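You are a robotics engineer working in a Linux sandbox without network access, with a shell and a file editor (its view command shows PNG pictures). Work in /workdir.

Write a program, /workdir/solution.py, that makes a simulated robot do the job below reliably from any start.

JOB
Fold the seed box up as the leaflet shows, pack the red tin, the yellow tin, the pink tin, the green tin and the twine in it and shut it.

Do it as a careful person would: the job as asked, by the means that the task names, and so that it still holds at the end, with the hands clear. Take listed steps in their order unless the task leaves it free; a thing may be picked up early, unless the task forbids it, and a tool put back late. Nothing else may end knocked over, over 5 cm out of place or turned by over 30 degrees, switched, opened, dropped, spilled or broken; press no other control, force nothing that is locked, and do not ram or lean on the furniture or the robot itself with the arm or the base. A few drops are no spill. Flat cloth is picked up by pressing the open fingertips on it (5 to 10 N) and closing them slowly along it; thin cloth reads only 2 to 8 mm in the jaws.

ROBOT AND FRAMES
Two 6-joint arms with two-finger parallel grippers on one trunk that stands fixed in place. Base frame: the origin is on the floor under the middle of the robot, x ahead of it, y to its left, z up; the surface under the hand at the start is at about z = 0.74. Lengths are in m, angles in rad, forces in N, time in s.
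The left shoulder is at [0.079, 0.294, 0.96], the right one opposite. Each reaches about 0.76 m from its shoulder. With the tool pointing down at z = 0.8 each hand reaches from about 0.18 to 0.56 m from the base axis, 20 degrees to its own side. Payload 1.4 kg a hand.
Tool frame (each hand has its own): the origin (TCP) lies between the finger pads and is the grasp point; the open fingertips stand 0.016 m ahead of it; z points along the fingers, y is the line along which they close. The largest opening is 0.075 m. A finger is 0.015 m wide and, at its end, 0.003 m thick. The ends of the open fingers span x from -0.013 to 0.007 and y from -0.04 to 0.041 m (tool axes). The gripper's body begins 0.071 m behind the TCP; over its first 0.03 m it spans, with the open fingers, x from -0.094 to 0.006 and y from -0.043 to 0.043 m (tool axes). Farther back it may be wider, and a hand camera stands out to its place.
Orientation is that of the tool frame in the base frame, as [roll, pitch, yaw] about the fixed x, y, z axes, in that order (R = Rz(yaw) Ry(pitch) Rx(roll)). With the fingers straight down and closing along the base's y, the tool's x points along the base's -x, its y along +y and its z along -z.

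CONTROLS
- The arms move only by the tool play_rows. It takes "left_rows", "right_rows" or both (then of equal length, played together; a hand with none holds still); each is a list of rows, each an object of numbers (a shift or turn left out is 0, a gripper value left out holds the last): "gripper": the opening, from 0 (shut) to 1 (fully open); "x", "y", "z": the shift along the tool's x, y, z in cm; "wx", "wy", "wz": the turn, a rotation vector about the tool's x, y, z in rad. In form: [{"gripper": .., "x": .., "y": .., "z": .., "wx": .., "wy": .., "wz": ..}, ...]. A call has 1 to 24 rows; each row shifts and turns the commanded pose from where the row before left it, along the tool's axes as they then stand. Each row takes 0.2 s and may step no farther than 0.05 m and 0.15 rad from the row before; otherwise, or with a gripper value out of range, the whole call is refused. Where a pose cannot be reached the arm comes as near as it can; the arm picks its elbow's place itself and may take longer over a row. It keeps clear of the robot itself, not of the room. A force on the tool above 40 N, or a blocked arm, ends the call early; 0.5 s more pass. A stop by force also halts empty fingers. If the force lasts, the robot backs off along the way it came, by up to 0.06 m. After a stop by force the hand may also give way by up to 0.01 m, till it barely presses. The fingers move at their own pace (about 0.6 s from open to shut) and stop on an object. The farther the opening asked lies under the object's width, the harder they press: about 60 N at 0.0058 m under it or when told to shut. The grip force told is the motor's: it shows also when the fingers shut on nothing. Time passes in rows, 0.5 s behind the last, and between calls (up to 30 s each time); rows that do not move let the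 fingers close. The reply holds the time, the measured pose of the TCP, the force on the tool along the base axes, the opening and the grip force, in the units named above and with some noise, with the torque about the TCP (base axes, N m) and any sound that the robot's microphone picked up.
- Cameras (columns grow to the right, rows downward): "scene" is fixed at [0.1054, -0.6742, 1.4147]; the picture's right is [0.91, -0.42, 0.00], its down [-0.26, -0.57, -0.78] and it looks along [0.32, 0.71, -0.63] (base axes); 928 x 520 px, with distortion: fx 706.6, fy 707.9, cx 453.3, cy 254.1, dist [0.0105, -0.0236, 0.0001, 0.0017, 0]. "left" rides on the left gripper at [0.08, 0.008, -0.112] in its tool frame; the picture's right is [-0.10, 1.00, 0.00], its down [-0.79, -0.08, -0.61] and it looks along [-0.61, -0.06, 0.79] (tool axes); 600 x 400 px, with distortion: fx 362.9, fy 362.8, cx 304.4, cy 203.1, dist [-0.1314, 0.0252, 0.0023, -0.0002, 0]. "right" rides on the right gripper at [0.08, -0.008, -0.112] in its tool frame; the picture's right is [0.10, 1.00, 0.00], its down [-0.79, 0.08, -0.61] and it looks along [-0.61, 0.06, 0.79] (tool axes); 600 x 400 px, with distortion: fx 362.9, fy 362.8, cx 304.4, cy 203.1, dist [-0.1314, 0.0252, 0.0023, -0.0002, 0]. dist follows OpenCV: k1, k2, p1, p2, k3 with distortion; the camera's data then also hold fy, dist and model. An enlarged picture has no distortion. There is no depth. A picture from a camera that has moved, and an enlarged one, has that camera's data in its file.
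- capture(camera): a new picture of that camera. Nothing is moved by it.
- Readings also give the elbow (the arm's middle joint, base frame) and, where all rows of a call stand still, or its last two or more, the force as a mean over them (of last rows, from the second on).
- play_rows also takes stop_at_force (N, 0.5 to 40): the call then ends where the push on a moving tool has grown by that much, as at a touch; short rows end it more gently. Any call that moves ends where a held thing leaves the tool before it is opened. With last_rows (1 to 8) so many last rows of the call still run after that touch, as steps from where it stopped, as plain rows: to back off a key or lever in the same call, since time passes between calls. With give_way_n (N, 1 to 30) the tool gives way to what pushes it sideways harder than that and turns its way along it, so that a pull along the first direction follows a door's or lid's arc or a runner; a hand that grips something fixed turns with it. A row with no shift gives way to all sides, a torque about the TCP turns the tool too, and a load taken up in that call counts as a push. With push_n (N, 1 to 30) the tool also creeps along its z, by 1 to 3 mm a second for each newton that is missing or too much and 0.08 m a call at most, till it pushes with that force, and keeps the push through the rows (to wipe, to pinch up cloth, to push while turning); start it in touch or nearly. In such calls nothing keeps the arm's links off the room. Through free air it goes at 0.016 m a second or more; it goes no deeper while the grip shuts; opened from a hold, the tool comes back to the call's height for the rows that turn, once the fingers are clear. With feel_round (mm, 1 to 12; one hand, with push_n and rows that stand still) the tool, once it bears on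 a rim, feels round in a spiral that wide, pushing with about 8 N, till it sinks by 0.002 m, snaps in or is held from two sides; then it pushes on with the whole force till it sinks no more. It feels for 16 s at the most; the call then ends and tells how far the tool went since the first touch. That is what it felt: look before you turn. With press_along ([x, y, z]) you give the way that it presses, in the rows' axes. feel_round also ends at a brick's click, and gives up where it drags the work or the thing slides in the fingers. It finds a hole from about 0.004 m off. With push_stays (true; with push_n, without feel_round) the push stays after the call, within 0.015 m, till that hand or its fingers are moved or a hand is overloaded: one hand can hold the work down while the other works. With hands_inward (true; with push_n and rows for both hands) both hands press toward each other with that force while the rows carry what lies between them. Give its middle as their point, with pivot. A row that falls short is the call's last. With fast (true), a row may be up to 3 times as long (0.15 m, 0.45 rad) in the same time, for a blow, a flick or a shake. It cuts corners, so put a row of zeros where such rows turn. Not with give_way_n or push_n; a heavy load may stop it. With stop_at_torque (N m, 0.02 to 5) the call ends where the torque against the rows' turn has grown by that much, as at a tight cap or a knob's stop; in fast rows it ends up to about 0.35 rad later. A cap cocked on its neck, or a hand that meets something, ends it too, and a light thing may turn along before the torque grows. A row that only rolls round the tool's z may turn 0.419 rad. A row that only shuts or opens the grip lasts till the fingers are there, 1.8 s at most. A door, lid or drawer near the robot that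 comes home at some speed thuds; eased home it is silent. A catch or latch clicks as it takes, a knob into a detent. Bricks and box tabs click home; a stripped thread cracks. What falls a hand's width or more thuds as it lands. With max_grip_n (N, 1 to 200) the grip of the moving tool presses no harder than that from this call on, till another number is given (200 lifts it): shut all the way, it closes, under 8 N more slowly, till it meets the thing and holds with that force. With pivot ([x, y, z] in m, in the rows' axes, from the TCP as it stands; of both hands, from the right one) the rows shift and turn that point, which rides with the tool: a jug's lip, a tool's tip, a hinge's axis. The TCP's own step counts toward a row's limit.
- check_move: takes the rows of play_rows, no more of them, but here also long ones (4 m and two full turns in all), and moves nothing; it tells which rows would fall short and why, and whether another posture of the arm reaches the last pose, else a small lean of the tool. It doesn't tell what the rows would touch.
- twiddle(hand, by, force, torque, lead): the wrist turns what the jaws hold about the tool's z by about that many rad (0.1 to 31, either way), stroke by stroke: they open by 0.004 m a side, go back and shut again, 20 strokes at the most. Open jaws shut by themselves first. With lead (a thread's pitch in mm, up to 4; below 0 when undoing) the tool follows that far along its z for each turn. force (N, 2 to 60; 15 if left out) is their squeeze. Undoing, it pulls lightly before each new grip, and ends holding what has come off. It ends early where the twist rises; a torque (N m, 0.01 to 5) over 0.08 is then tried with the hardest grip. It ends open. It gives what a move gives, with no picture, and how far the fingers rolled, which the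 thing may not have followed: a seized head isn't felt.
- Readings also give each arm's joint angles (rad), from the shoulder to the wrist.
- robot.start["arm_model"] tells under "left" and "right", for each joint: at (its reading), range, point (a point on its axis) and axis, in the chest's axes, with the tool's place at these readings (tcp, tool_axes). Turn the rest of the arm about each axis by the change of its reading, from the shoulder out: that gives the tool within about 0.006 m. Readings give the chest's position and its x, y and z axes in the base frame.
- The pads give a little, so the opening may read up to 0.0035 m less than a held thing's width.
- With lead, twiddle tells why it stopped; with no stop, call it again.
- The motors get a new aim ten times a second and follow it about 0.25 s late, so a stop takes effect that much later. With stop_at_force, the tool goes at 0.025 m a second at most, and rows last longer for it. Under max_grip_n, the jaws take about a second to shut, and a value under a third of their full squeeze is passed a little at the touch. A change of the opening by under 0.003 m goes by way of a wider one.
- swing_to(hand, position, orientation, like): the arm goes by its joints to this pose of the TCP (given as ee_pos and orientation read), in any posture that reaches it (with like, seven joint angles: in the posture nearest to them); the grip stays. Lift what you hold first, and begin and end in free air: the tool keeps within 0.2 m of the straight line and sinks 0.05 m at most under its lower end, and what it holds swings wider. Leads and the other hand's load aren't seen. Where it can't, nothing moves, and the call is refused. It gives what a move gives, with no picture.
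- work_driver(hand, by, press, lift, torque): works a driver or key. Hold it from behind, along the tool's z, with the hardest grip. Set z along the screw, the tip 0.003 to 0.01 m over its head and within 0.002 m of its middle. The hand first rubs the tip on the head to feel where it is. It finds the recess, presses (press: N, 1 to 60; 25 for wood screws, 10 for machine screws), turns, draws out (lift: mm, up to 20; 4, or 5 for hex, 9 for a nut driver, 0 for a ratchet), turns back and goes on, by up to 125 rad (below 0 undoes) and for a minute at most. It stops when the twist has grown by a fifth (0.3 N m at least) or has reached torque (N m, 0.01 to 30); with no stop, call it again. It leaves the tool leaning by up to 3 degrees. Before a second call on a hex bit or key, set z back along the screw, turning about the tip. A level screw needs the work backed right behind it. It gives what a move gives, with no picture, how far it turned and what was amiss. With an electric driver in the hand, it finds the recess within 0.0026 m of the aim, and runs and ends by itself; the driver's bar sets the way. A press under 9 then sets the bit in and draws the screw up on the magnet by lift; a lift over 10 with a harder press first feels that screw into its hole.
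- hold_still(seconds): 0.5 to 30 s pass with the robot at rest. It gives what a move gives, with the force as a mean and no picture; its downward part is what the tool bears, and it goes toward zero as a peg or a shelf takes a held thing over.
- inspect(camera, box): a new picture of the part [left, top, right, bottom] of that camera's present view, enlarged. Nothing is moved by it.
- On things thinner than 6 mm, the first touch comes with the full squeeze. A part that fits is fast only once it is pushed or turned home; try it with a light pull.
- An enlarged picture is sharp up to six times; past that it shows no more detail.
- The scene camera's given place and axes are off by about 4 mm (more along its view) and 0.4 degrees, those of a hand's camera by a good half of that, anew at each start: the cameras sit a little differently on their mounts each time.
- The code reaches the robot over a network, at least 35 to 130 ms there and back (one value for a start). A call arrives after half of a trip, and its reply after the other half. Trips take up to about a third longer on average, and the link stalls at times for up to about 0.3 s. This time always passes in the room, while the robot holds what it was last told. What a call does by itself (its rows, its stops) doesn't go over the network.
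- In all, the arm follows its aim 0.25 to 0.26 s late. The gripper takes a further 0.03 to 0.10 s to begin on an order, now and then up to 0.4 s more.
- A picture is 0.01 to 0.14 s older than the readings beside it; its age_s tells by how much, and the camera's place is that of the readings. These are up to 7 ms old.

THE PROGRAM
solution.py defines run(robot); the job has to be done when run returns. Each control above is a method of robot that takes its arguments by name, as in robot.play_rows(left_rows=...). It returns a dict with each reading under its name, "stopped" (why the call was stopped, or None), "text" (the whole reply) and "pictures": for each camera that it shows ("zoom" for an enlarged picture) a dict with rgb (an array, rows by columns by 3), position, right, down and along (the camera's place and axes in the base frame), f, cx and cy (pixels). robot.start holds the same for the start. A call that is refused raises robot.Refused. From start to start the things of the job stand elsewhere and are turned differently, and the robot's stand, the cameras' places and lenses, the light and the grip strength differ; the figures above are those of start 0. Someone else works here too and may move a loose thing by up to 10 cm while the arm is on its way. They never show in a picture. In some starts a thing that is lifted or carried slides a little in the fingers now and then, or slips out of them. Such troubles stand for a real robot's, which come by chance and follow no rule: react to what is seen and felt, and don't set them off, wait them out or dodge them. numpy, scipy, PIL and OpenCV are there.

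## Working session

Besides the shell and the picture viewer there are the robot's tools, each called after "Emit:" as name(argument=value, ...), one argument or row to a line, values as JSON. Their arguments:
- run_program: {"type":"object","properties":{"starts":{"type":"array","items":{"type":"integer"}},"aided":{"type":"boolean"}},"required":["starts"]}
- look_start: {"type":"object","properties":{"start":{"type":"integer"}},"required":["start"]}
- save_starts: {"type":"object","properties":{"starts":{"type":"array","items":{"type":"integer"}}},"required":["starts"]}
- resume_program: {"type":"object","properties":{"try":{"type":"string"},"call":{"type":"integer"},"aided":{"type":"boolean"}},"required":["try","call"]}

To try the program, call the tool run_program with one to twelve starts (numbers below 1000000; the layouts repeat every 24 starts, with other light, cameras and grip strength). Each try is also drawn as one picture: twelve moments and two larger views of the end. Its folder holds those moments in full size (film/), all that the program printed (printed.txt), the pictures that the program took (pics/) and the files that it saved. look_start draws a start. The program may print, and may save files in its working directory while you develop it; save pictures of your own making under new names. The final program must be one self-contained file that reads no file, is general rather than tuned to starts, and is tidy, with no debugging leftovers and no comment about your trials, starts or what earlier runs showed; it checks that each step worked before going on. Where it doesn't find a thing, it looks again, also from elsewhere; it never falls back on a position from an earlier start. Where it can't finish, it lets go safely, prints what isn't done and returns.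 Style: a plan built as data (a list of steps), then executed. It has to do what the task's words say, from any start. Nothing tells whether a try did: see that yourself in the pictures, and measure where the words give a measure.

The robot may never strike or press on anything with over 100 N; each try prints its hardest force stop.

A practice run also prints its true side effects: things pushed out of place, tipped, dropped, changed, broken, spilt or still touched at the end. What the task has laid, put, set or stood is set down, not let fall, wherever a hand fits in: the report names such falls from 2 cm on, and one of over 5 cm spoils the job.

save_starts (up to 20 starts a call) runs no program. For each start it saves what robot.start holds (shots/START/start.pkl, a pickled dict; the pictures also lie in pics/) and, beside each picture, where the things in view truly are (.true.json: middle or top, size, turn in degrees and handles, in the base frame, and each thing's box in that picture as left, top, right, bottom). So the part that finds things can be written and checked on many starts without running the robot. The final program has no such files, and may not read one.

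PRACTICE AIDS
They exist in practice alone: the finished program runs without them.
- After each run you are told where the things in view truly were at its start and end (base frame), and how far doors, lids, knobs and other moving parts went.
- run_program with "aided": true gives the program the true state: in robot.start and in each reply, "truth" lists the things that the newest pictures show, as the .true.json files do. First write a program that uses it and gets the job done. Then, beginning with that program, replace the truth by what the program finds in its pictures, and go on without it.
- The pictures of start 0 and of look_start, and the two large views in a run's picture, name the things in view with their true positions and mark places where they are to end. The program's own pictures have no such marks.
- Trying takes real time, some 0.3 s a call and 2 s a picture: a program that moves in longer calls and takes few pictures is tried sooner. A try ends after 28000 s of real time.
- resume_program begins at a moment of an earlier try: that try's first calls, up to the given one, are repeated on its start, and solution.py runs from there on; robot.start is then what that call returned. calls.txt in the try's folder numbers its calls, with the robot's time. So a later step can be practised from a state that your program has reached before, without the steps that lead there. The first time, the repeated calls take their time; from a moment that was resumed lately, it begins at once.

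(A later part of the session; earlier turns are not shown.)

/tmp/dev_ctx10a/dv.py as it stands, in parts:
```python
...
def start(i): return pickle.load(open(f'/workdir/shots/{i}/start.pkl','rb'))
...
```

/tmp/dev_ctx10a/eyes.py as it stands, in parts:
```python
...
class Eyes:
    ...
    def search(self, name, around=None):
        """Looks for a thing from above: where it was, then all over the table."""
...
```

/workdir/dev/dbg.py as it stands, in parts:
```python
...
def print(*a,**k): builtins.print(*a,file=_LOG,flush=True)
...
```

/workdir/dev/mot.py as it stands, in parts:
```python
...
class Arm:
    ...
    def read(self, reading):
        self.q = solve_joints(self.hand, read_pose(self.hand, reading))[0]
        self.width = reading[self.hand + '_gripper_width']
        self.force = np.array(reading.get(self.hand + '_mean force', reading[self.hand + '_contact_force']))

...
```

```bash
cd /workdir; F="== 19" N=60 A=1 dev/lg 062 11 | grep -v "^\[" | cut -c1-140;  F="== 19" N=60 A=1 dev/lg 062 4 | grep -v "^\[" | cut -c1-140 | head -24; cat dev/track.py
```

```text
## 11
== 19 lid over and flap tucked in
  view 0  share 0.90 score 159 lead 159 doubt 3.3 {}
  view 1  share 0.93 score 287 lead 287 doubt 1.7 {}
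look v119 err 2 -1 0 | 
  view 0  share 0.74 score 22 lead 16 doubt 3.1 {'lid': 22, 'flap': 31}
  view 1  share 0.76 score 27 lead 11 doubt 4.0 {'lid': 86, 'flap': 68}
  view 2  share 0.73 score 36 lead 6 doubt 2.0 {'lid': 86, 'flap': 42}
look v122 err 2 -30 3 back:90/62 lid:86/16 flap:42/63 | box 372 139 0 back=62 lid=16 NFE=90 red [321 106 753] yellow [431 161 753] pink [325
TROUBLE [<2039 in shut>, <2057 in swing_lid>, <1482 in look>] the box has shifted | 
  view 0  share 0.79 score 60 lead 8 doubt 3.0 {'back': 91, 'lid': 90, 'flap': 47}
  view 1  share 0.75 score 70 lead 8 doubt 2.1 {'back': 92, 'lid': 91, 'flap': 46}
look v124 err -1 -31 -0 back:92/43 | box 371 141 0 front=89 FFE=90 back=43
TROUBLE [<2035 in shut>, <642 in go>] no free way for the arms | 
  view 0  share 0.83 score 72 lead 3 doubt 4.3 {'back': 106, 'lid': 84, 'flap': 70}
  view 1  share 0.90 score 204 lead 46 doubt 2.3 {'back': 92, 'lid': 86, 'flap': 30}
look v126 err 2 2 -0 | 
TROUBLE [<2035 in shut>, <642 in go>] no free way for the arms | 
  view 0  share 0.92 score 107 lead 1 doubt 3.3 {'back': 104, 'lid': 73, 'flap': 94}
  view 1  share 0.87 score 163 lead 54 doubt 2.0 {'back': 105, 'lid': 72, 'flap': 94}
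look v128 err 1 1 -0 | 
TROUBLE [<2035 in shut>, <642 in go>] no free way for the arms | 
  view 0  share 0.90 score 121 lead 31 doubt 2.7 {'back': 105, 'lid': 72, 'flap': 92}
  view 1  share 0.89 score 226 lead 125 doubt 1.8 {'back': 104, 'lid': 74, 'flap': 91}
look v130 err -0 2 -0 back:104/43 | 
TROUBLE [<2035 in shut>, <642 in go>] no free way for the arms | 
GIVEN UP
## 4
== 19 lid over and flap tucked in
  view 0  share 0.83 score 108 lead 108 doubt 3.3 {}
  view 1  share 0.85 score 225 lead 225 doubt 1.8 {}
look v112 err -1 -2 -0 top:84/89 inner:95/90 | 
  view 0  share 0.64 score 2 lead 3 doubt 4.1 {'lid': 36, 'flap': 82}
  view 1  share 0.66 score -8 lead 32 doubt 1.9 {'lid': 36, 'flap': 77}
  view 2  share 0.69 score 19 lead 84 doubt 1.5 {'lid': 9, 'flap': 57}
look v115 err 3 -26 -1 back:93/60 lid:9/24 flap:57/62 top:85/89 | box 355 288 6 back=60 lid=24 FBE=89 NBE=89 flap=62 top=89 red [293 305 753
TROUBLE [<2039 in shut>, <2057 in swing_lid>, <1482 in look>] the box has shifted | 
  view 0  share 0.62 score -49 lead 0 doubt 2.6 {'back': 93, 'lid': 5, 'flap': 18}
  view 1  share 0.61 score -106 lead 21 doubt 1.7 {'back': 93, 'lid': 1, 'flap': 87}
  view 2  share 0.66 score -59 lead 83 doubt 1.8 {'back': 80, 'lid': -10, 'flap': 80}
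  view 0 wide share 0.73 score 44 lead 10 doubt 2.7 {'back': 96, 'lid': -1, 'flap': 36}
  view 1 wide share 0.71 score 50 lead 27 doubt 1.9 {'back': 94, 'lid': -1, 'flap': 23}
  view 2 wide share 0.68 score -11 lead 51 doubt 1.6 {'back': 96, 'lid': -4, 'flap': 28}
  view 0 wide share 0.93 score 192 lead 43 doubt 3.1 {'back': 47, 'lid': 18, 'flap': 62}
  view 1 wide share 0.96 score 438 lead 23 doubt 2.2 {'back': 45, 'lid': 21, 'flap': 59}
look v123 err -0 -1 -0 top:85/89 | box 354 297 6 lid=21 back=45 red [293 313 753] yellow [402 322 753] pink [414 270 753] green [303 257 753
  view 0  share 0.93 score 90 lead 90 doubt 3.9 {}
look v124 err -2 -1 -0 top:84/89 inner:95/90 | NFE=90 FFE=90
  view 0  share 0.67 score 2 lead 11 doubt 3.4 {'lid': 18, 'flap': 82}
  view 1  share 0.74 score 23 lead 21 doubt 3.7 {'lid': 86, 'flap': 66}
  view 2  share 0.75 score 66 lead 79 doubt 1.8 {'lid': 88, 'flap': 57}
NAMES = list(PANELS)
# CARRIES[i, k]: turning crease i moves panel k.
CARRIES = np.eye(len(NAMES), dtype=bool)
for _k, (_parent, *_) in enumerate(PANELS.values()):
    if _parent:
        CARRIES[:, _k] |= CARRIES[:, NAMES.index(_parent)]


def make_rims():
    """Points on the rims of both faces of each panel: panel, crease (0 for a cut edge), place, direction, outward normal."""
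    slots = [np.array([(u + 32, v), (u, v)])[::s] / 1000 for u in (-70, 38) for v, s in ((67.7, 1), (72.7, -1))]
    rims = []
    for k, (name, (parent, _, _, outline)) in enumerate(PANELS.items()):
        joined = [n for n, panel in PANELS.items() if panel[0] == name or n == parent]
        for a, b in list(zip(outline, np.roll(outline, -1, 0))) + [s[::-1] for s in slots if parent is None]:
            count, along = max(1, round(np.linalg.norm(b - a) / 0.008)), unit(b - a)
            out = np.array([along[1], -along[0]]) * (-1 if parent is None and abs(a[1] - 0.07) < 0.003 else 1)
            for place in a + (np.arange(count)[:, None] + 0.5) / count * (b - a):
                beyond = [n for n in joined if beyond_outline(n, place + 0.002 * out) < 0]
                crease = max(k, NAMES.index(beyond[0])) if beyond else 0
                tab = 0.0025 * (name == 'inner' and out[1] > 0.9 and 0.038 < abs(place[0]) < 0.07)
                rims += [(k, crease, *(place + tab * out), face * CARD / 2, *along, 0, *out, 0) for face in (1, -1) if face < 0 or crease in (0, k)]
    rims = np.array(rims)
    return rims[:, 0].astype(int), rims[:, 1].astype(int), rims[:, 2:5], rims[:, 5:8], rims[:, 8:]


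RIM_PANEL, RIM_CREASE, RIM_PLACE, RIM_ALONG, RIM_OUT = make_rims()
BEARINGS = 12


def stacked_frames(box, angles):
    """The frames of all panels for each row of fold angles (degrees)."""
    frames = np.tile(box, (len(angles), len(NAMES), 1, 1))
    for k, (parent, point, axis, _) in list(enumerate(PANELS.values()))[1:]:
        turn = np.tile(np.eye(4), (len(angles), 1, 1))
        turn[:, :3, :3] = Rot.from_rotvec(np.radians(angles[:, k, None]) * axis).as_matrix()
        turn[:, :3, 3] = point - turn[:, :3, :3] @ point
        frames[:, k] = frames[:, NAMES.index(parent)] @ turn
    return frames


def uncovered(view, shapes):
    """Where the picture is free of these sets of balls."""
    free = np.ones(view.size[::-1], np.uint8)
    for centres, radii in shapes:
        local = apply(inverse(view.T), centres)
        for (x, y), place, r in zip(view.lens(local), local, radii):
            if place[2] > 0.02 + r and np.hypot(*place[:2]) - r < 1.2 * place[2]:
                cv2.circle(free, (int(x), int(y)), int(view.f[0] * (r + 0.001) / place[2] + 2), 0, -1)
    free[:4] = free[-4:] = free[:, :4] = free[:, -4:] = 0
    return free > 0


class Rims:
    """The box's rims as a camera would see them, for each row of fold angles."""

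    def __init__(self, view, box, angles, chosen=None, solid=None):
        chosen = np.ones(len(NAMES), bool) if chosen is None else chosen
        index, eye = np.flatnonzero(chosen[RIM_PANEL]), view.T[:3, 3]
        self.panel, crease, face = RIM_PANEL[index], RIM_CREASE[index], np.sign(RIM_PLACE[index, 2])
        self.frames = stacked_frames(box, angles)
        F, bend = self.frames[:, self.panel, :3], angles[:, crease]
        self.along, out = (np.einsum('hnij,nj->hni', F[..., :3], v[index]) for v in (RIM_ALONG, RIM_OUT))
        corner = (face > 0) * CARD / 2 * np.tan(np.radians(np.clip(bend, 0, 120) / 2))
        self.place = np.einsum('hnij,nj->hni', F[..., :3], RIM_PLACE[index]) + F[..., 3] - corner[..., None] * out
        sight = eye - self.place
        self.range = np.linalg.norm(sight, axis=-1)
        facing = np.sum(F[..., 2] * sight, -1) * face > 0
        shown = facing | (crease == 0) & (np.sum(out * sight, -1) > 0.2 * self.range)
        for k in np.flatnonzero(chosen if solid is None else solid):
            R, origin = self.frames[:, k, :3, :3], self.frames[:, k, None, :3, 3]
            place, way = (self.place - origin) @ R, sight @ R
            share = -place[..., 2] / np.where(way[..., 2] == 0, 1e-9, way[..., 2])
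            crosses = (share > 0) & (share < 1) & (np.abs(place[..., 2]) > 0.001) & (self.panel != k) & shown
            shown[crosses] = beyond_outline(NAMES[k], place[crosses] + share[crosses, None] * way[crosses]) > 0.0005
        self.across = np.cross(self.along, sight)
        squareness = np.linalg.norm(self.across, axis=-1) / self.range
        self.across /= np.maximum(squareness * self.range, 1e-9)[..., None]
        self.pixel = view.project(self.place)
        step = view.project(self.place + 0.001 * self.along) - self.pixel
        self.map = np.round(np.arctan2(step[..., 1], step[..., 0]) / np.pi * BEARINGS).astype(int) % BEARINGS + BEARINGS * ((crease > 0) & (bend < 20))
        self.weight = shown * squareness * np.where((crease > 0) & (face < 0), 0.3, 1) * (sight @ view.T[:3, 2] < -0.5 * self.range)

    def keep(self, view, hidden_too=False):
        """Keeps only what the picture shows of the first row."""
        shown = (self.weight[0] > 0) & (look_up(view.free, self.pixel[0]) | hidden_too)
        for name in ('place', 'along', 'across', 'range', 'pixel', 'map', 'weight'):
            setattr(self, name, getattr(self, name)[0, shown])
        self.panel = self.panel[shown]
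        return self

    def slopes(self, view):
        """How many pixels each rim point moves across its line with the box's place and angles, and with the camera's pose."""
        across = self.across * (view.f[0] / self.range)[:, None]
        camera = -np.c_[across @ view.T[:3, :3], np.cross(self.place - view.T[:3, 3], across) @ view.T[:3, :3]]
        return np.einsum('nki,ni->nk', motions(self.frames[0], self.panel, self.place), across), camera


def motions(frames, panels, places):
    """How points of these panels move with the box's place and with each fold angle."""
    axes = np.array([UP] + [frames[k, :3, :3] @ PANELS[name][2] for k, name in enumerate(NAMES) if k])
    pivots = np.array([apply(frames[k], PANELS[name][1]) for k, name in enumerate(NAMES)])
    turns = np.cross(axes, places[:, None] - pivots) * CARRIES[:, panels].T[..., None]
    return np.concatenate([np.tile(frames[0, :3, :2].T, (len(places), 1, 1)), turns], 1)


def look_up(image, pixels, *first):
    x, y = (np.clip(np.round(pixels[..., k]).astype(int), 0, image.shape[-1 - k] - 1) for k in (0, 1))
    return image[(*first, y, x)]


def edge_maps(view):
    """For each bearing, how much the picture looks like a sharp edge, then how much like a dark line."""
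    light, warmth, _ = np.moveaxis(tones(view.rgb), 2, 0)
    x, y = np.meshgrid(*[np.arange(-9, 10.0)] * 2)
    edges, lines = [], []
    for bearing in np.arange(BEARINGS) * np.pi / BEARINGS:
        a, n = x * np.cos(bearing) + y * np.sin(bearing), y * np.cos(bearing) - x * np.sin(bearing)
        fine, broad, line = (np.exp(-0.5 * (a / 3.5) ** 2 - 0.5 * (n / s) ** 2) for s in (0.9, 2.7, 2.0))
        kernel = fine * n / np.sum(fine * n * n) - broad * n / np.sum(broad * n * n)
        edges.append(np.hypot(cv2.filter2D(light, -1, kernel) / 0.008, cv2.filter2D(warmth, -1, kernel) / 0.008))
        line *= n * n - np.sum(line * n * n) / line.sum()
        lines.append(np.maximum(cv2.filter2D(light, -1, line / np.abs(line).sum()), 0) / 0.012)
    return np.array(edges + lines, np.float32)


def evidence(view):
    """What speaks for or against a rim within a few pixels of each place."""
    maps = [cv2.blur(cv2.dilate(m / (1 + m), np.ones((7, 7))), (7, 7)) for m in view.maps]
    return np.array([(m - 0.5 * cv2.blur(m, (31, 31)) - 0.22) * view.free for m in maps])


Fit = namedtuple('Fit', 'score share box angles')
CAMERA_SPREAD = np.array([0.001] * 3 + [0.004] * 3)


class Tracker:
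    """Fits the box's place and fold angles to pictures."""

    def __init__(self, world, unsure):
        self.box, self.expected = world.box, np.array([world.fold[n] for n in NAMES])
        self.angles, self.unsure = self.expected.copy(), [k for k, n in enumerate(NAMES) if n in unsure]
        self.steady = ~CARRIES[self.unsure].any(0)
        self.spread = np.r_[0.03, 0.03, np.radians([10] + [25 if n in unsure else 1.5 for n in NAMES[1:]])]
        self.views = []

    def add(self, view):
        view.maps = edge_maps(view)
        view.evidence, view.given = evidence(view), view.T
        self.views.append(view)

    def corners(self, box, angles):
        """The panels and places of the corners that matter: the floor's and those of the unsure panels."""
        frames, panels = stacked_frames(box, angles[None])[0], [0] + self.unsure
        places = [apply(frames[k], np.pad(PANELS[NAMES[k]][3], ((0, 0), (0, 1)))) for k in panels]
        return frames, np.repeat(panels, list(map(len, places))), np.concatenate(places)

    def information(self, view):
        rims = Rims(view, self.box, self.angles[None]).keep(view)
        J, C = (slope * rims.weight[:, None] / 3 for slope in rims.slopes(view))
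        return J.T @ J - J.T @ C @ np.linalg.solve(C.T @ C + np.diag(CAMERA_SPREAD ** -2), C.T @ J)

    def doubts(self, outlooks):
        """How far (m) a corner might still be off after one more picture, for each of these outlooks (None: no more)."""
        known = sum(map(self.information, self.views), np.diag(self.spread ** -2))
        M = motions(*self.corners(self.box, self.angles))
        spreads = [np.linalg.inv(known if view is None else known + self.information(view)) for view in outlooks]
        return np.array([np.sqrt(np.einsum('nki,kl,nli->n', M, spread, M, optimize=True).max()) for spread in spreads])

    def search_place(self, box, reach, turn, step, count):
        """The places within reach (m) and turn (rad) of this one where the steady panels fit best."""
        shifts, turns = np.arange(-reach, reach + step / 2, step), np.arange(-turn, turn + 1e-6, step / 0.12)
        grid = np.stack(np.meshgrid(shifts, shifts, indexing='ij'), -1).reshape(-1, 1, 2)
        scores = np.zeros((len(turns), len(grid)))
        for view, (n, angle) in product(self.views, enumerate(turns)):
            rims = Rims(view, moved(box, (0, 0, angle)), self.angles[None], self.steady).keep(view, reach > 0.03)
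            scores[n] += look_up(view.evidence, view.project(rims.place + grid @ box[:3, :2].T), rims.map) @ rims.weight
        scores = scores.reshape(len(turns), len(shifts), -1) - 2 * np.linalg.norm(grid, axis=2).reshape(len(shifts), -1) / reach
        peaks = np.argwhere(scores == ndi.maximum_filter(scores, 5))
        return [moved(box, (shifts[i], shifts[j], turns[n])) for n, i, j in peaks[np.argsort(-scores[tuple(peaks.T)])[:count]]]

    def score(self, box, angles, chosen, solid):
        total = -0.5 * np.sum(((angles - self.expected) / 25) ** 2, 1)
        for view in self.views:
            rims = Rims(view, box, angles, chosen, solid)
            total += np.sum(look_up(view.evidence, rims.pixel, rims.map) * rims.weight, 1)
        return total

    def search_angles(self, box):
        """The sets of unsure angles that fit best, found crease by crease from the floor outward."""
        found = self.angles[None]
        for n, k in enumerate(self.unsure):
            solid = ~CARRIES[self.unsure[n + 1:]].any(0)
            values = np.arange(-1, 121, 0.7 if NAMES[k] == 'lid' else 1.5)
            trials = np.repeat(found, len(values), 0)
            trials[:, k] = np.tile(values, len(found))
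            scores, found = self.score(box, trials, solid & ~self.steady, solid), []
            for trial in trials[np.argsort(-scores)]:
                if len(found) < 10 and all(np.abs(trial - f).max() > (2 if n + 1 < len(self.unsure) else 6) for f in found):
                    found.append(trial)
            found = np.array(found)
        return [self.angles, *found[:4]] if self.unsure else found

    def refine(self, box, angles):
        """Draws the rims onto the nearest edges; the fit's share is that of the rims that then lie on an edge."""
        count, offsets = len(self.spread), np.arange(-14, 15) / 2
        prior = np.r_[self.spread, np.tile(CAMERA_SPREAD, len(self.views))] ** -2
        x = np.r_[0, 0, 0, np.radians(angles - self.expected)[1:], np.zeros(6 * len(self.views))]
        for reach in (3, 2.5, 2, 1.5, 1.2, 1.0):
            information, pull, fitting, shown = np.diag(prior), -prior * x, 0, 5
            for n, view in enumerate(self.views):
                own = slice(count + 6 * n, count + 6 * n + 6)
                view.T = nudged(view.given, x[own])
                rims = Rims(view, moved(box, x[:3]), self.expected[None] + np.degrees(np.r_[0, x[3:count]])).keep(view)
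                if len(rims.place):
                    pixels = view.project(rims.place[:, None] + np.outer(rims.range / view.f[0], offsets)[..., None] * rims.across[:, None])
                    strips = ndi.map_coordinates(view.maps, [rims.map[:, None] + 0 * offsets, pixels[..., 1], pixels[..., 0]], order=1)
                    miss, height = nearest_peaks(offsets, strips / (1 + strips), 1.5 * reach)
                    J = np.zeros((len(miss), len(x)))
                    J[:, :count], J[:, own] = rims.slopes(view)
                    weight = rims.weight * np.clip(2 * height - 0.5, 0, 1) / (1 + (miss / reach) ** 2) / 2.0 ** 2
                    information, pull = information + J.T @ (J * weight[:, None]), pull + J.T @ (weight * miss)
                    fitting, shown = fitting + rims.weight @ ((np.abs(miss) < 1.5) & (height > 0.4)), shown + rims.weight.sum()
            x = x + np.linalg.solve(information, pull)
        box, angles = moved(box, x[:3]), self.expected + np.degrees(np.r_[0, x[3:count]])
        score = fitting - 2.2 * (shown - 5 - fitting) - 0.5 * np.sum(((angles - self.expected) / 15) ** 2)
        for view in self.views:
            view.T = view.given
        return Fit(score, fitting / shown, box, angles)

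    def fit(self, wide):
        """The best fit, and by how much its score leads that of any fit that differs from it."""
        if wide:
            places = [self.search_place(box, 0.006, 0.04, 0.0015, 1)[0] for box in self.search_place(self.box, 0.12, 0.45, 0.004, 4)]
        else:
            places = self.search_place(self.box, 0.018, 0.1, 0.0015, 2)
        best, *others = sorted((self.refine(box, angles) for box in places for angles in self.search_angles(box)), key=lambda fit: -fit.score)
        corners = self.corners(best.box, best.angles)[2]
        rivals = [fit.score for fit in others if np.linalg.norm(self.corners(fit.box, fit.angles)[2] - corners, axis=1).max() > 0.005]
        return best, best.score - max(rivals, default=0)
```

```bash
cd /workdir; F="== 1 far" N=42 A=1 dev/lg 062 9 | grep -v "view" | sed 's/^\[[0-9]*\] //' | cut -c1-110;  F="== 1 far" N=38 A=1 dev/lg 062 3 | grep -v "view" | sed 's/^\[[0-9]*\] //' | cut -c1-110
```

```text
## 9
== 1 far side up
arrange 0.0004 ['left', 25, -1, 0] [10, -30]
look v26 err -0 1 0 | 
R 15 -34 -1 e 5 -4 -2 w0.1/40 n 1 0 -9 | 
L 160 25 -1 e 3 0 1 w75.0/0 n 0 0 0 | 
L 146 26 -3 e -2 1 -2 w75.0/0 n -6 0 -4 | 
L 105 27 -4 e -5 2 -4 w75.0/0 n -6 0 -15 | 
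level -1.6
L 107 27 -3 e -4 2 -3 w75.0/0 n -6 0 -15 | 
level -0.9
L 115 27 -4 e 3 2 -4 w51.1/6 n -7 0 -14 | box 297 263 -3
L 92 27 -2 e -4 2 -4 w45.2/14 n -6 0 -15 | box 296 263 -3
L 95 27 -2 e -7 2 -4 w42.8/15 n -5 0 -15 | FS=4
L 94 28 -1 e -10 3 -3 w42.8/15 n -2 -1 -15 | FS=21
L 101 26 0 e -3 1 -1 w42.5/0 n 0 0 -7 | FS=1
L 162 25 45 e 2 0 -0 w74.8/0 n 0 0 0 | FS=4
look v28 err -0 -0 1 | 
L 159 26 0 e 2 1 2 w74.8/0 n 0 0 -1 | 
L 146 27 -3 e -2 2 -1 w75.1/1 n -6 0 -4 | 
L 111 23 9 e -31 -2 -10 w75.1/2 n -5 0 1 | box 265 254 1 FS=16
L 91 19 21 e -43 -6 -11 w74.5/0 n -2 1 1 | box 264 254 1 FS=5
L 66 25 40 e -9 0 -2 w74.5/0 n 0 0 -1 | 
L 58 25 30 e -3 0 -1 w74.5/0 n 0 0 -0 | 
L 119 26 89 e 2 1 3 w74.5/0 n 0 0 -2 | 
look v30 err -1 -0 -0 | 
TROUBLE [<1731 in side>, <1653 in raise_panel>, <1482 in look>] the box has shifted | 
look v32 err -1 1 -0 | 
arrange -0.0043 ['left', 25, -1, -15] [-20, -50]
look v33 err 1 1 0 | 
R -9 -54 0 e 11 -4 -1 w0.1/41 n 1 0 -12 | 
L 162 25 2 e 5 0 3 w74.5/0 n 0 0 -1 | 
L 144 27 -3 e -4 2 -1 w75.0/2 n -6 -1 -5 | 
L 104 31 -4 e -6 6 -4 w75.0/2 n -5 -1 -16 | 
level -1.0
## 3
== 1 far side up
arrange -0.0068 ['left', 25, 1, 30] [40, -50]
look v26 err 1 -0 0 | 
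R 40 -54 -1 e 0 -4 -3 w0.0/35 n 2 1 -12 | 
L 162 22 3 e 5 -3 4 w75.1/0 n 0 0 -1 | 
L 150 21 -2 e 2 -4 -1 w75.1/0 n -7 1 -3 | 
L 111 22 -2 e 1 -3 -2 w74.1/0 n -5 1 -12 | 
level -0.2
L 108 23 -2 e -4 -2 -2 w64.0/4 n -4 1 -12 | 
L 77 25 -1 e -6 0 -3 w59.0/10 n -5 1 -14 | FS=2
L 80 24 -1 e -8 -1 -3 w59.2/10 n -4 1 -13 | FS=6
L 75 25 -3 e -13 0 -4 w40.4/0 n -2 0 -12 | box 303 -10 1
L 89 27 1 e 1 2 -0 w40.7/0 n 0 0 -7 | 
L 163 24 47 e 3 -1 2 w74.5/0 n 0 0 -0 | 
look v28 err 0 -0 -0 | 
L 158 24 0 e 2 -1 2 w74.5/0 n 0 0 -0 | 
L 148 22 -2 e 0 -3 -1 w74.8/1 n -7 1 -4 | 
L 101 29 3 e -40 4 -16 w74.7/0 n -3 0 -0 | box 276 -26 11 FS=2
L 90 31 12 e -42 6 -19 w74.6/0 n -1 1 2 | FS=5
L 65 27 35 e -9 2 -5 w74.6/0 n 0 0 0 | 
L 128 25 81 e 3 0 -1 w74.6/0 n -1 0 1 | 
look v30 err 0 -1 0 | 
TROUBLE [<1731 in side>, <1653 in raise_panel>, <1482 in look>] the box has shifted | 
look v32 err -1 1 -0 | 
arrange 0.0 ['right', -25, 1, -30] [-20, 30]
look v33 err -1 -1 -0 | 
L -6 30 -1 e 14 0 -2 w0.0/37 n 1 0 -16 | 
R 159 -24 3 e 2 1 4 w75.0/0 n 0 1 -1 | 
R 152 -23 0 e 4 2 2 w75.1/0 n -7 -1 -4 | 
R 112 -26 -2 e 1 -1 -2 w74.3/0 n -6 0 -14 | 
```

```bash
cd /workdir; grep -h -B3 "tin has shifted\|twine has shifted" runs/062_start1[01]/log.txt runs/058_start*/log.txt | grep -v view | cut -c1-170; for s in 10 11; do grep -n "red \[\|twine \[" runs/062_start$s/log.txt | head -3 | cut -c1-170; done; cat runs/062_start10/printed.txt | head; cat dev/goods.py
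```

```text
== 14 pack the red tin
carry red tin 6.9 left [-34.  36.] [-111.   36.] [-55. -32.]
good v84 red tin 0.81 [14. -6.] | box 387 135 -2
TROUBLE [<2022 in pack>, <1984 in carry>] the red tin has shifted | 
--
== 18 pack the twine
carry twine 7.7 right [ 7. 20.] [19. 20.] [ 0. -6.]
good v113 twine 0.66 [3. 2.] | 
TROUBLE [<2022 in pack>, <1984 in carry>] the twine has shifted | 
347:[1002] L 254 -36 66 e -1 -1 -11 w41.1/40 n -3 2 3 | red [635  98 806]
349:[1005] L -57 -29 71 e -2 3 -5 w41.1/40 n 0 0 2 | red [335 114 811]
352:[1008] L -54 -31 41 e 1 1 -2 w41.1/40 n 0 0 1 | red [336 110 781]
385:[1147] L 266 -65 22 e 6 -2 5 w40.7/36 n -1 1 1 | red [644  38 756] yellow [615 -29 755] pink [595 -91 755] green [ 571 -153  755] twine [ 541 -210  756]
386:[1149] L 260 -62 71 e 0 1 -7 w40.7/35 n -2 1 2 | red [637  40 806]
388:[1152] L -52 -33 73 e 3 -1 -2 w40.7/35 n -1 1 2 | red [327  57 810]
# The things to pack, in their order: height (m), width (m), and the colour of a tin's lid against its white label.
GOODS = {'red tin': (0.02, 0.043, (0.9, -0.12)), 'yellow tin': (0.02, 0.043, (0.14, -0.89)), 'pink tin': (0.02, 0.043, (0.4, 0.18)),
         'green tin': (0.02, 0.043, (-0.39, -0.63)), 'twine': (0.022, 0.04, None)}
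SHELF = TABLE + 0.005


def ring_mean(image, inner, outer):
    radius = np.hypot(*np.meshgrid(*[np.arange(-outer, outer + 1)] * 2))
    ring = ((radius >= inner) & (radius <= outer + 0.3)).astype(np.float32)
    return cv2.filter2D(image, -1, ring / ring.sum(), borderType=cv2.BORDER_CONSTANT)


def ring_spread(image, inner, outer):
    spread = np.maximum(ring_mean(image ** 2, inner, outer) - ring_mean(image, inner, outer) ** 2, 0)
    return np.sqrt(spread.reshape(*image.shape[:2], -1).sum(2))


def in_sight(view, points):
    """Whether the picture shows these points from above, clear of the robot's own hands."""
    sight = apply(inverse(view.T), points)
    distance = np.linalg.norm(sight, axis=-1)
    free = sample(view, view.free.astype(np.float32), points) > 0.99
    return free & (sight[..., 2] > 0.6 * distance) & (view.T[2, 3] - points[..., 2] > 0.35 * distance)


def spot(view, name, centre, reach):
    """The middle of a thing's foot and how clearly its top shows, searched within reach (m) of a place; or None."""
    height, _, tint = GOODS[name]
    x, y = np.meshgrid(*[np.arange(c - reach - 0.025, c + reach + 0.025, 0.001) for c in centre[:2]], indexing='ij')
    points = np.dstack([x, y, 0 * x + centre[2] + height])
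    seen = in_sight(view, points[::5, ::5])
    if seen.sum() < 40:
        return None
    rows, columns = (np.flatnonzero(seen.any(axis)) for axis in (1, 0))
    points = points[5 * rows[0]:5 * rows[-1] + 5, 5 * columns[0]:5 * columns[-1] + 5]
    log = sample(view, np.log(view.rgb.astype(np.float32) + 4), points)
    colour, light = log[..., ::2] - log[..., 1:2], log.mean(2)
    if tint:
        label, size = ring_mean(colour, 0, 12), np.linalg.norm(tint)
        contrast = (ring_mean(colour, 16, 19) - label) / size
        along, aside = contrast @ unit(tint), np.abs(contrast @ (unit(tint)[::-1] * [1, -1]))
        score = along - aside - (ring_spread(colour, 16, 19) + ring_spread(colour, 0, 12)) / size
        score *= (aside < 0.35 * along) & (np.linalg.norm(label, axis=2) < 0.35)
    else:
        darkest = cv2.erode(cv2.blur(light, (2, 2)), (np.abs(np.hypot(*np.mgrid[-9:10, -9:10]) - 8) < 1).astype(np.uint8))
        score = 2 * (darkest - ring_mean(light, 0, 2)) - 3 * ring_spread(light, 6, 16) - 5 * ring_spread(colour, 6, 16)
        score *= (ring_mean(colour, 6, 16) @ [1, -1] > 0.5) & (ring_spread(light, 6, 16) < 0.14) & (ring_spread(light, 22, 25) > 0.05)
    score = cv2.GaussianBlur((score * (ring_mean(in_sight(view, points).astype(np.float32), 0, 19) > 0.97)).astype(np.float32), (5, 5), 1)
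    i, j = np.unravel_index(score.argmax(), score.shape)
    if score[i, j] < 0.2:
        return None
    near = np.s_[max(i - 3, 0):i + 4, max(j - 3, 0):j + 4]
    weight = np.maximum(score[near] - 0.8 * score[i, j], 0).ravel()
    return np.average(points[near].reshape(-1, 3), 0, weight) - height * UP, score[i, j]


def bare_table(views, box):
    """The cells of the table that some picture shows in the colour of wood or card."""
    floor = apply(box, np.stack(np.meshgrid(np.linspace(-0.08, 0.08, 9), np.linspace(-0.26, 0.1, 19), [0.0]), -1)[:, :, 0])
    bare = GRID[..., 0] < 0.2
    for hand in HANDS:
        own = [view for view in views if view.posture[0] == hand]
        logs = [np.log(cv2.blur(view.rgb.astype(np.float32), (3, 3)) + 4) for view in own]
        card = np.median(np.concatenate([sample(view, log[..., ::2] - log[..., 1:2], floor)[in_sight(view, floor)] for view, log in zip(own, logs)]), 0)
        for view, log in zip(own, logs):
            like = np.all(np.abs(log[..., ::2] - log[..., 1:2] - card - [-0.03, 0.04]) < [0.08, 0.13], 2)
            if like.mean() > 0.02:
                like &= log.mean(2) > np.percentile(log.mean(2)[like], 75) - 0.7
                bare |= (sample(view, cv2.erode(like.astype(np.float32), np.ones((3, 3))), GRID) > 0.9) & in_sight(view, GRID)
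    parts = ndi.label(ndi.binary_opening(ndi.binary_closing(np.pad(bare, 4, 'edge'), np.ones((3, 3))), np.ones((4, 4))))[0][4:-4, 4:-4]
    return parts == parts[0, 0]


def clutter_heights(bare, feet):
    """How high things may stand where the table is not bare: low round the goods, tall behind them, where the leaflet is."""
    depth = ndi.distance_transform_edt(~bare) * CELL
    distance = cdist(GRID.reshape(-1, 3)[:, :2], feet[:, :2])
    nearest, away = feet[distance.argmin(1)].reshape(GRID.shape), distance.min(1).reshape(bare.shape)
    behind = (GRID[..., 0] > nearest[..., 0] + 0.05) & (np.abs(GRID[..., 1] - np.median(feet[:, 1])) < 0.3)
    heights = np.where(behind, np.minimum(0.01 + 2.7 * depth, 0.28), np.minimum(0.03 + depth, 0.1)) * ~bare
    return np.where(away < 0.025, 0.027, np.where(away < 0.062, 0.012 * ~bare, heights))
```

```bash
cd /workdir; c(){ grep -v "view" | sed 's/^\[[0-9]*\] //; s/ w\([0-9]*\)\.[0-9]/ w\1/' | cut -c1-100; }; F="== 1 far" N=175 A=1 dev/lg 062 0 | c | grep -v "| $" | head -70
```

```text
## 0
== 1 far side up
arrange 0.0038 ['left', 0, -1, -30] [-20, -50]
level -1.5
level -0.7
L 81 2 -3 e -10 2 -4 w56/11 n -5 0 -16 | FS=5
L 84 3 -3 e -7 3 -5 w46/13 n -4 -1 -13 | box 288 98 -7 FS=22
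L 95 2 1 e 5 2 -1 w48/0 n -1 -1 -7 | FS=5
L 124 1 13 e -18 1 -6 w75/0 n -6 -1 -1 | box 272 97 -5 FS=20
L 120 1 25 e -13 1 -7 w75/0 n -4 0 1 | box 271 97 -4 FS=32
L 83 -1 40 e -24 -1 -6 w75/0 n -1 0 -1 | FS=16
arrange 0.0008 ['left', 25, -1, -30] [10, -50]
L 142 24 3 e -4 -1 -1 w75/0 n -2 0 0 | FS=17
L 120 25 20 e -16 0 -3 w75/0 n -4 -1 -1 | box 260 94 -2 FS=39
L 112 25 31 e -13 0 -2 w75/0 n -3 -1 -0 | FS=56
L 94 26 39 e -2 1 -2 w75/0 n -2 0 0 | FS=78
L 85 26 40 e 5 1 2 w75/0 n -2 -1 -2 | FS=87
L 81 26 37 e 8 1 3 w75/0 n -3 0 -3 | FS=92
L 79 25 36 e 9 0 4 w75/0 n -3 -1 -4 | FS=95
L 76 26 33 e 9 1 4 w75/0 n -3 -1 -5 | FS=99
L 73 26 28 e 8 1 1 w75/0 n -4 0 -4 | FS=105
L 132 25 83 e 1 0 2 w75/0 n 0 -1 -1 | FS=62
L 118 27 34 e -5 2 -0 w75/0 n -1 -1 -1 | FS=63
L 105 25 41 e -2 0 1 w75/0 n -1 -1 -1 | FS=80
L 98 26 44 e 8 1 3 w75/0 n -2 0 -0 | FS=89
L 93 25 44 e 9 0 4 w75/0 n -2 -1 -2 | FS=93
L 88 25 41 e 8 0 3 w75/0 n -3 0 -2 | FS=99
L 80 25 37 e 5 0 2 w75/0 n -3 0 -2 | FS=110
L 79 24 36 e 12 -1 6 w75/0 n -4 0 -6 | box 260 94 -1
L 77 25 31 e 11 0 4 w75/1 n -5 0 -7 | FS=111
L 140 24 83 e 4 -1 6 w75/0 n 0 -1 -2 | box 259 94 -1 FS=66
L 113 25 37 e -5 0 0 w75/0 n -1 -1 -1 | FS=69
L 99 25 41 e -3 0 -1 w75/0 n -1 0 -1 | FS=87
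L 92 25 41 e 7 0 1 w75/0 n -2 1 1 | FS=96
L 84 25 40 e 5 0 2 w75/0 n -2 0 -1 | FS=106
L 81 24 38 e 9 -1 4 w75/0 n -3 0 -3 | FS=110
L 138 21 81 e 2 -4 4 w75/0 n 0 1 -0 | FS=66
L 114 25 35 e -5 0 -1 w75/0 n -1 0 -0 | FS=68
L 101 26 41 e -2 1 0 w75/0 n -1 -1 -1 | FS=85
L 94 25 43 e 7 0 3 w75/0 n -1 -1 -1 | FS=93
L 89 25 42 e 8 0 4 w75/0 n -2 -1 -2 | FS=98
L 84 25 40 e 8 0 4 w75/0 n -2 -1 -3 | FS=105
L 81 25 38 e 10 0 5 w75/0 n -3 -1 -3 | FS=109
L 140 26 80 e 4 1 3 w75/0 n 0 -1 -1 | FS=66
L 112 26 34 e -6 1 -3 w75/0 n -1 0 0 | FS=70
L 98 26 40 e -4 1 -1 w75/0 n -1 -1 -1 | FS=87
L 92 26 42 e 7 1 2 w75/0 n -2 -1 -1 | FS=95
L 86 26 41 e 8 1 4 w75/0 n -2 -1 -2 | FS=102
L 82 25 38 e 8 0 4 w75/0 n -3 -1 -3 | FS=107
L 81 25 37 e 10 0 5 w75/0 n -3 -1 -4 | FS=109
L 138 27 78 e 2 2 1 w75/0 n 0 -1 -1 | FS=66
L 112 25 35 e -7 0 -2 w75/0 n -1 0 -0 | FS=69
L 99 25 40 e -3 0 -1 w75/0 n -1 0 -0 | FS=86
L 92 26 42 e 7 1 2 w75/0 n -2 0 -0 | FS=95
L 85 26 40 e 6 1 2 w75/0 n -2 -1 -2 | FS=104
L 82 26 38 e 9 1 4 w75/0 n -3 -1 -3 | FS=108
L 77 25 30 e 12 0 3 w75/0 n -6 1 -5 | FS=111 FBE=-1
L 139 25 79 e 2 0 2 w75/0 n 0 -1 -1 | FS=66
arrange -0.0027 ['left', 25, -1, -30] [-20, -50]
L 114 25 37 e -5 0 1 w75/0 n -1 -1 -1 | FS=68
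L 101 26 43 e -2 1 2 w75/0 n 0 -2 -3 | FS=84
L 96 26 46 e 10 1 6 w75/0 n -1 -2 -2 | FS=90
L 93 25 46 e 10 0 7 w75/0 n -1 -2 -3 | FS=93
L 89 25 44 e 10 0 7 w75/0 n -2 -2 -4 | FS=97
L 82 25 41 e 6 0 5 w75/0 n -2 -2 -5 | FS=105
L 74 26 36 e 3 1 4 w75/0 n -1 -3 -6 | FS=120
L 65 26 29 e 0 1 1 w75/0 n -1 -2 -7 | FS=135 FFE=-2
L 125 25 90 e 5 0 5 w75/0 n 0 -2 -2 | box 258 94 -1 FS=80
-- call 289 t 505 cpu 65
== 2 slide the box to where its walls can be folded
```

```bash
cd /workdir; c(){ grep -v "view" | sed 's/^\[[0-9]*\] //; s/ w\([0-9]*\)\.[0-9]/ w\1/' | cut -c1-90; }; F="== 8 front" N=60 A=1 dev/lg 062 4 | c | head -30; F="== 8 front" N=60 A=1 dev/lg 062 11 | c | head -30
```

```text
## 4
== 8 front wall up
arrange 0.0042 ['left', 0, 1, 0] [0, -50]
look v48 err 1 3 -1 | 
R -2 -53 -3 e -2 -3 -4 w0/39 n 0 3 -11 | 
L -2 192 1 e -2 -1 3 w74/0 n 0 0 -2 | 
L -2 185 1 e -2 1 2 w75/1 n 0 -7 -6 | 
L -2 146 51 e -2 -19 -7 w69/0 n 0 -1 1 | box 358 243 4 NBE=88
L -1 139 73 e -1 -12 -2 w52/0 n 0 0 0 | 
L 3 187 74 e 3 0 0 w74/0 n 0 0 -0 | 
look v50 err 1 2 -1 | 
TROUBLE [<1793 in front>, <1482 in look>, <1220 in look>] the box has shifted | 
look v52 err -2 2 -1 | 
place [375. 230.] 0.0 room 11 gain 2.4
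arrange 0.0034 ['left', 0, 1, 0] [0, -50]
look v53 err 0 2 -1 | 
R -3 -52 -3 e -3 -2 -4 w0/38 n 0 3 -11 | 
L 3 194 1 e 3 1 3 w74/0 n 0 0 -2 | 
L 3 183 0 e 3 -1 2 w74/0 n 0 -6 -6 | 
L 0 147 55 e 0 -18 -3 w69/0 n 0 0 -1 | box 357 225 6
L 1 140 76 e 1 -11 1 w53/0 n 0 0 -1 | 
L 3 187 75 e 3 0 2 w72/0 n 0 0 -1 | 
look v55 err -1 2 -1 | 
TROUBLE [<1793 in front>, <1482 in look>, <1220 in look>] the box has shifted | 
look v57 err -2 2 -1 | 
place [365. 230.] 6.0 room 16 gain 9.4
look v58 err -1 1 -1 | 
L 102 2 30 e 0 2 1 w40/0 n 0 0 -0 | 
L 101 0 30 e -1 0 1 w2/30 n 0 0 -0 | box 357 225 5
L 100 21 29 e 0 -4 0 w2/30 n 0 1 -0 | box 354 241 8
## 11
== 8 front wall up
arrange 0.0074 ['left', 0, 1, 15] [0, -50]
look v53 err 1 0 -0 | 
R -2 -51 -2 e -2 -1 -3 w0/45 n 0 3 -16 | front=0
L 3 192 -0 e 3 -1 1 w75/0 n 0 0 -0 | 
L 0 181 -2 e 0 -3 -0 w75/0 n 0 -6 -4 | 
L 8 140 58 e 8 -25 0 w68/0 n 0 0 -0 | 
L 8 135 80 e 8 -16 5 w52/0 n 0 0 -1 | 
L 5 184 81 e 5 -1 5 w74/0 n 0 0 -2 | 
look v55 err 1 1 -0 | 
L 4 192 2 e 4 -1 4 w74/0 n 0 0 -3 | 
L -2 181 -1 e -2 -3 0 w74/1 n 0 -6 -5 | 
L 7 139 61 e 7 -24 3 w63/0 n 0 0 -2 | 
L 7 134 82 e 7 -15 8 w48/0 n 0 0 -3 | 
L 3 181 84 e 3 -2 5 w75/0 n 0 0 -3 | 
look v57 err 1 1 -0 | 
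L 5 192 3 e 5 -1 4 w75/0 n 0 0 -3 | 
L -2 181 -1 e -2 -3 1 w75/0 n 0 -6 -5 | 
L 7 137 62 e 7 -29 4 w70/0 n 1 0 -3 | 
L 6 135 83 e 6 -17 7 w54/0 n 1 0 -3 | 
L 3 182 83 e 3 -2 6 w75/0 n 1 1 -4 | 
look v59 err 1 1 -0 | 
L 4 192 1 e 4 -1 2 w75/0 n 0 0 -1 | box 379 39 4
L 0 181 -2 e 0 -3 -0 w75/0 n 0 -6 -4 | 
L 8 138 59 e 8 -28 1 w70/0 n 0 0 -1 | 
L 6 137 80 e 6 -16 4 w53/0 n 0 0 -1 | 
L 3 183 79 e 3 -2 2 w74/0 n 0 0 -1 | 
look v61 err 1 0 0 | 
TROUBLE [<1778 in front>] the front wall does not lift | 
```

```bash
cd /workdir; cat > dev/st.py <<'E'
import re,sys,glob
# st.py RUN(s) step: stance, pin force and the true angle at each look
runs,step=sys.argv[1].split(','),sys.argv[2]; key={'1':'FS','3':'NS','8':'front','10':'NW','12':'FW','13':'back'}[step]
for run in runs:
  for f in sorted(glob.glob(f'/workdir/runs/{run}_start*/log.txt'),key=lambda p:int(p.split('start')[1].split('/')[0])):
    t=open(f).read(); m=re.search(rf'^== {step} .*?(?=^== |\Z)',t,re.S|re.M)
    if not m: continue
    box=re.findall(r'box (\d+ -?\d+ -?\d+)',t[:m.start()])[-1]; out=[]; a=0; pin=False
    for l in m[0].split('\n'):
        for x in re.findall(rf'\b{key}=(-?\d+)',l): a=int(x)
        r=re.match(r"arrange \S+ \['(.)\w+', (-?\d+), (-?1), (-?\d+)\]",l)
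        if r: out.append(f'| {r[1].upper()} f{r[3]} p{r[4]}'); pin=True
        r=re.match(r'\[\d+\] . .* n \S+ \S+ (\S+) \|',l)
        if r and pin: out.append('N'+r[1].lstrip('-')); pin=False; first=True
        if l.startswith('look') and out and not pin: out.append(str(a))
        if l.startswith('TROUBLE'): out.append('!'+l.split('>] ')[1].split('|')[0].strip()[-14:]); pin=True
    print(run,f.split('start')[1].split('/')[0],f'({box})',*out)
E
python3 dev/st.py 058,062 8; python3 dev/st.py 062 13
```

```text
058 0 (382 125 10) | L f1 p0 N15 10 49
058 1 (372 239 1) | L f1 p0 N12 0 0 5 19 50
058 2 (369 36 1) | L f1 p15 N20 0 0 5 24 50
058 3 (367 29 2) | L f1 p0 N18 0 4 19 50
058 4 (366 247 2) | L f1 p0 !e measured one | L f1 p0 !e measured one | L f1 p0 !e measured one
058 5 (377 101 -1) | L f1 p0 N15 9 18 48
058 6 (374 125 -4) | L f1 p0 N14 0 0 0 0 2 22 49
058 7 (382 31 -6) | L f1 p0 N14 0 0 6 19 49
058 8 (381 92 0) | L f1 p0 N14 2 12 49
058 10 (387 138 -2) | L f1 p0 N13 4 20 49
058 11 (372 40 4) | L f1 p15 N18 0 0 0 0 0 0 0 0 0 ! does not rise | L f1 p15 N16 0 0 0 0 0 0 0 0 0 ! does not rise | L f1 p15 N18 0 0 0 0 0 0 0 0 0 ! does not rise
062 0 (384 131 -11) | L f1 p0 N15 6 20 49
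062 1 (363 238 -2) | L f1 p0 !e measured one | L f1 p0 N12 0 0 12 49
062 2 (366 38 0) | L f1 p15 N20 0 11 49
062 3 (372 30 1) | L f1 p15 N19 0 0 0 0 ! does not lift | L f1 p15 N20 13 50
062 4 (360 262 2) | L f1 p0 N11 0 !ox has shifted | L f1 p0 N11 0 !ox has shifted N0 0 | L f1 p0 N12 0 2 9 15 48
062 5 (379 90 -1) | L f1 p0 N17 10 49
062 6 (371 126 -5) | L f1 p0 N16 8 15 49
062 7 (379 28 6) | L f1 p15 N19 0 25 50
062 8 (379 91 0) | L f1 p0 N15 0 0 7 15 50
062 10 (391 132 -5) | L f1 p0 N15 9 16 49
062 11 (379 38 4) | L f1 p15 N16 0 0 0 0 ! does not lift N0 0 | L f1 p15 N20 0 0 9 49
062 0 (382 145 -1) | R f-1 p15 N18 0 2 6
062 1 (365 249 -2) | R f-1 p30 N19 0 0 5 8
062 2 (379 89 0) | R f-1 p0 N18 0 2 7
062 3 (375 36 0) | R f-1 p0 N19 0 2 7
062 4 (364 244 1) | R f-1 p30 N21 0 3 6
062 5 (377 91 0) | R f-1 p0 N18 0 1 8
062 6 (373 130 -6) | R f-1 p0 N19 0 0 5
062 7 (381 84 0) | R f-1 p0 N19 0 1 7
062 8 (379 98 -5) | R f-1 p0 N19 0 0 0 0 0 0 !es not stay up N0 0 | R f-1 p0 N18 1 7
062 10 (388 136 -2) | R f-1 p0 N18 0 0 2 7
062 11 (377 92 2) | R f-1 p0 N18 0 3 8
```

```bash
cd /workdir; for k in 1 3 10 12; do echo "step $k"; python3 dev/st.py 062 $k | cut -c5-; done
```

```text
step 1
0 (290 97 -7) | L f-1 p-30 N16 5 16 !ox has shifted | L f-1 p-30 N15 62 66 66 66 66 66 !es not stay up | L f-1 p-30 N14 80
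1 (329 241 -26) | L f-1 p-15 N12 8 80
2 (314 3 -29) | R f-1 p30 N18 9 80
3 (305 -9 0) | L f1 p30 N12 6 5 !ox has shifted | R f1 p-30 N16 10 73
4 (357 262 1) | L f-1 p0 N14 9 79
5 (358 67 -8) | L f-1 p0 N18 6 79
6 (344 137 -23) | R f-1 p30 N20 5 79
7 (295 17 -24) | R f-1 p30 N17 3 76
8 (339 122 18) | L f1 p30 N15 5 7 7 80
9 (298 263 -3) | L f-1 p0 N9 4 5 !ox has shifted | L f-1 p-15 N12 5 8 !ox has shifted | L f1 p30 N13 9 !ox has shifted ! where it lies ! where it lies ! where it lies
10 (392 126 -19) | L f-1 p0 N18 6 79
11 (331 62 -30) | R f-1 p15 N17 8 80
step 3
0 (374 136 -7) | L f1 p0 N14 10 77
1 (360 241 -1) | R f1 p30 N20 9 79
2 (362 39 1) | L f-1 p0 N19 12 80
3 (360 38 1) ! where it lies ! where it lies N0 0 | R f1 p0 N15 11 80
4 (357 262 2) | R f1 p30 N20 9 80
5 (375 89 0) | R f1 p30 N16 9 79
6 (370 129 -4) | L f1 p-15 N14 10 79
7 (379 31 6) | L f-1 p30 N19 8 80
8 (379 94 1) | L f-1 p15 N16 8 78
10 (386 137 -2) | L f1 p-15 N15 14 79
11 (371 38 5) | L f-1 p15 N12 7 26 80
step 10
0 (388 135 -12) | R f1 p30 N18 !m and 0.0 rad) N1 0 | R f1 p30 N18 14 103
1 (370 248 -3) | R f1 p30 N19 12 85
2 (369 47 -1) | R f-1 p-30 N18 !e measured one N0 0 | R f-1 p-30 N17 0 14 103
3 (373 35 1) | R f-1 p-15 N16 14 100
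4 (359 199 7) | R f1 p15 N16 14 103
5 (380 95 -2) | R f-1 p-30 N17 13 103
6 (372 130 -6) | R f1 p0 N15 13 102
7 (379 30 6) | R f-1 p-15 N16 13 103
8 (379 94 -1) | R f1 p30 N17 5 103
10 (392 135 -4) | R f1 p30 N18 17 103
11 (372 47 5) | R f-1 p-15 N17 7 103
step 12
0 (380 145 -1) | R f1 p-30 N19 12 103
1 (369 248 -3) | L f-1 p-30 N18 9 103
2 (375 90 1) | R f1 p0 N19 12 67 68 70 76 76 76 !es not stay up | R f1 p-30 N15 76 76 78 80 80
3 (372 37 1) | R f1 p0 N18 3 103
4 (362 246 2) | R f-1 p30 N21 3 81
5 (375 91 0) | R f1 p0 N18 !e measured one | R f1 p0 N18 10 99
6 (372 130 -6) | R f-1 p30 N19 9 100
7 (380 85 0) | R f1 p-30 N16 12 102
8 (381 94 1) | R f1 p-30 N14 5 7 13 84 99
10 (388 136 -2) | R f1 p-30 N15 5 98
11 (375 92 3) | R f1 p0 N19 4 103
```

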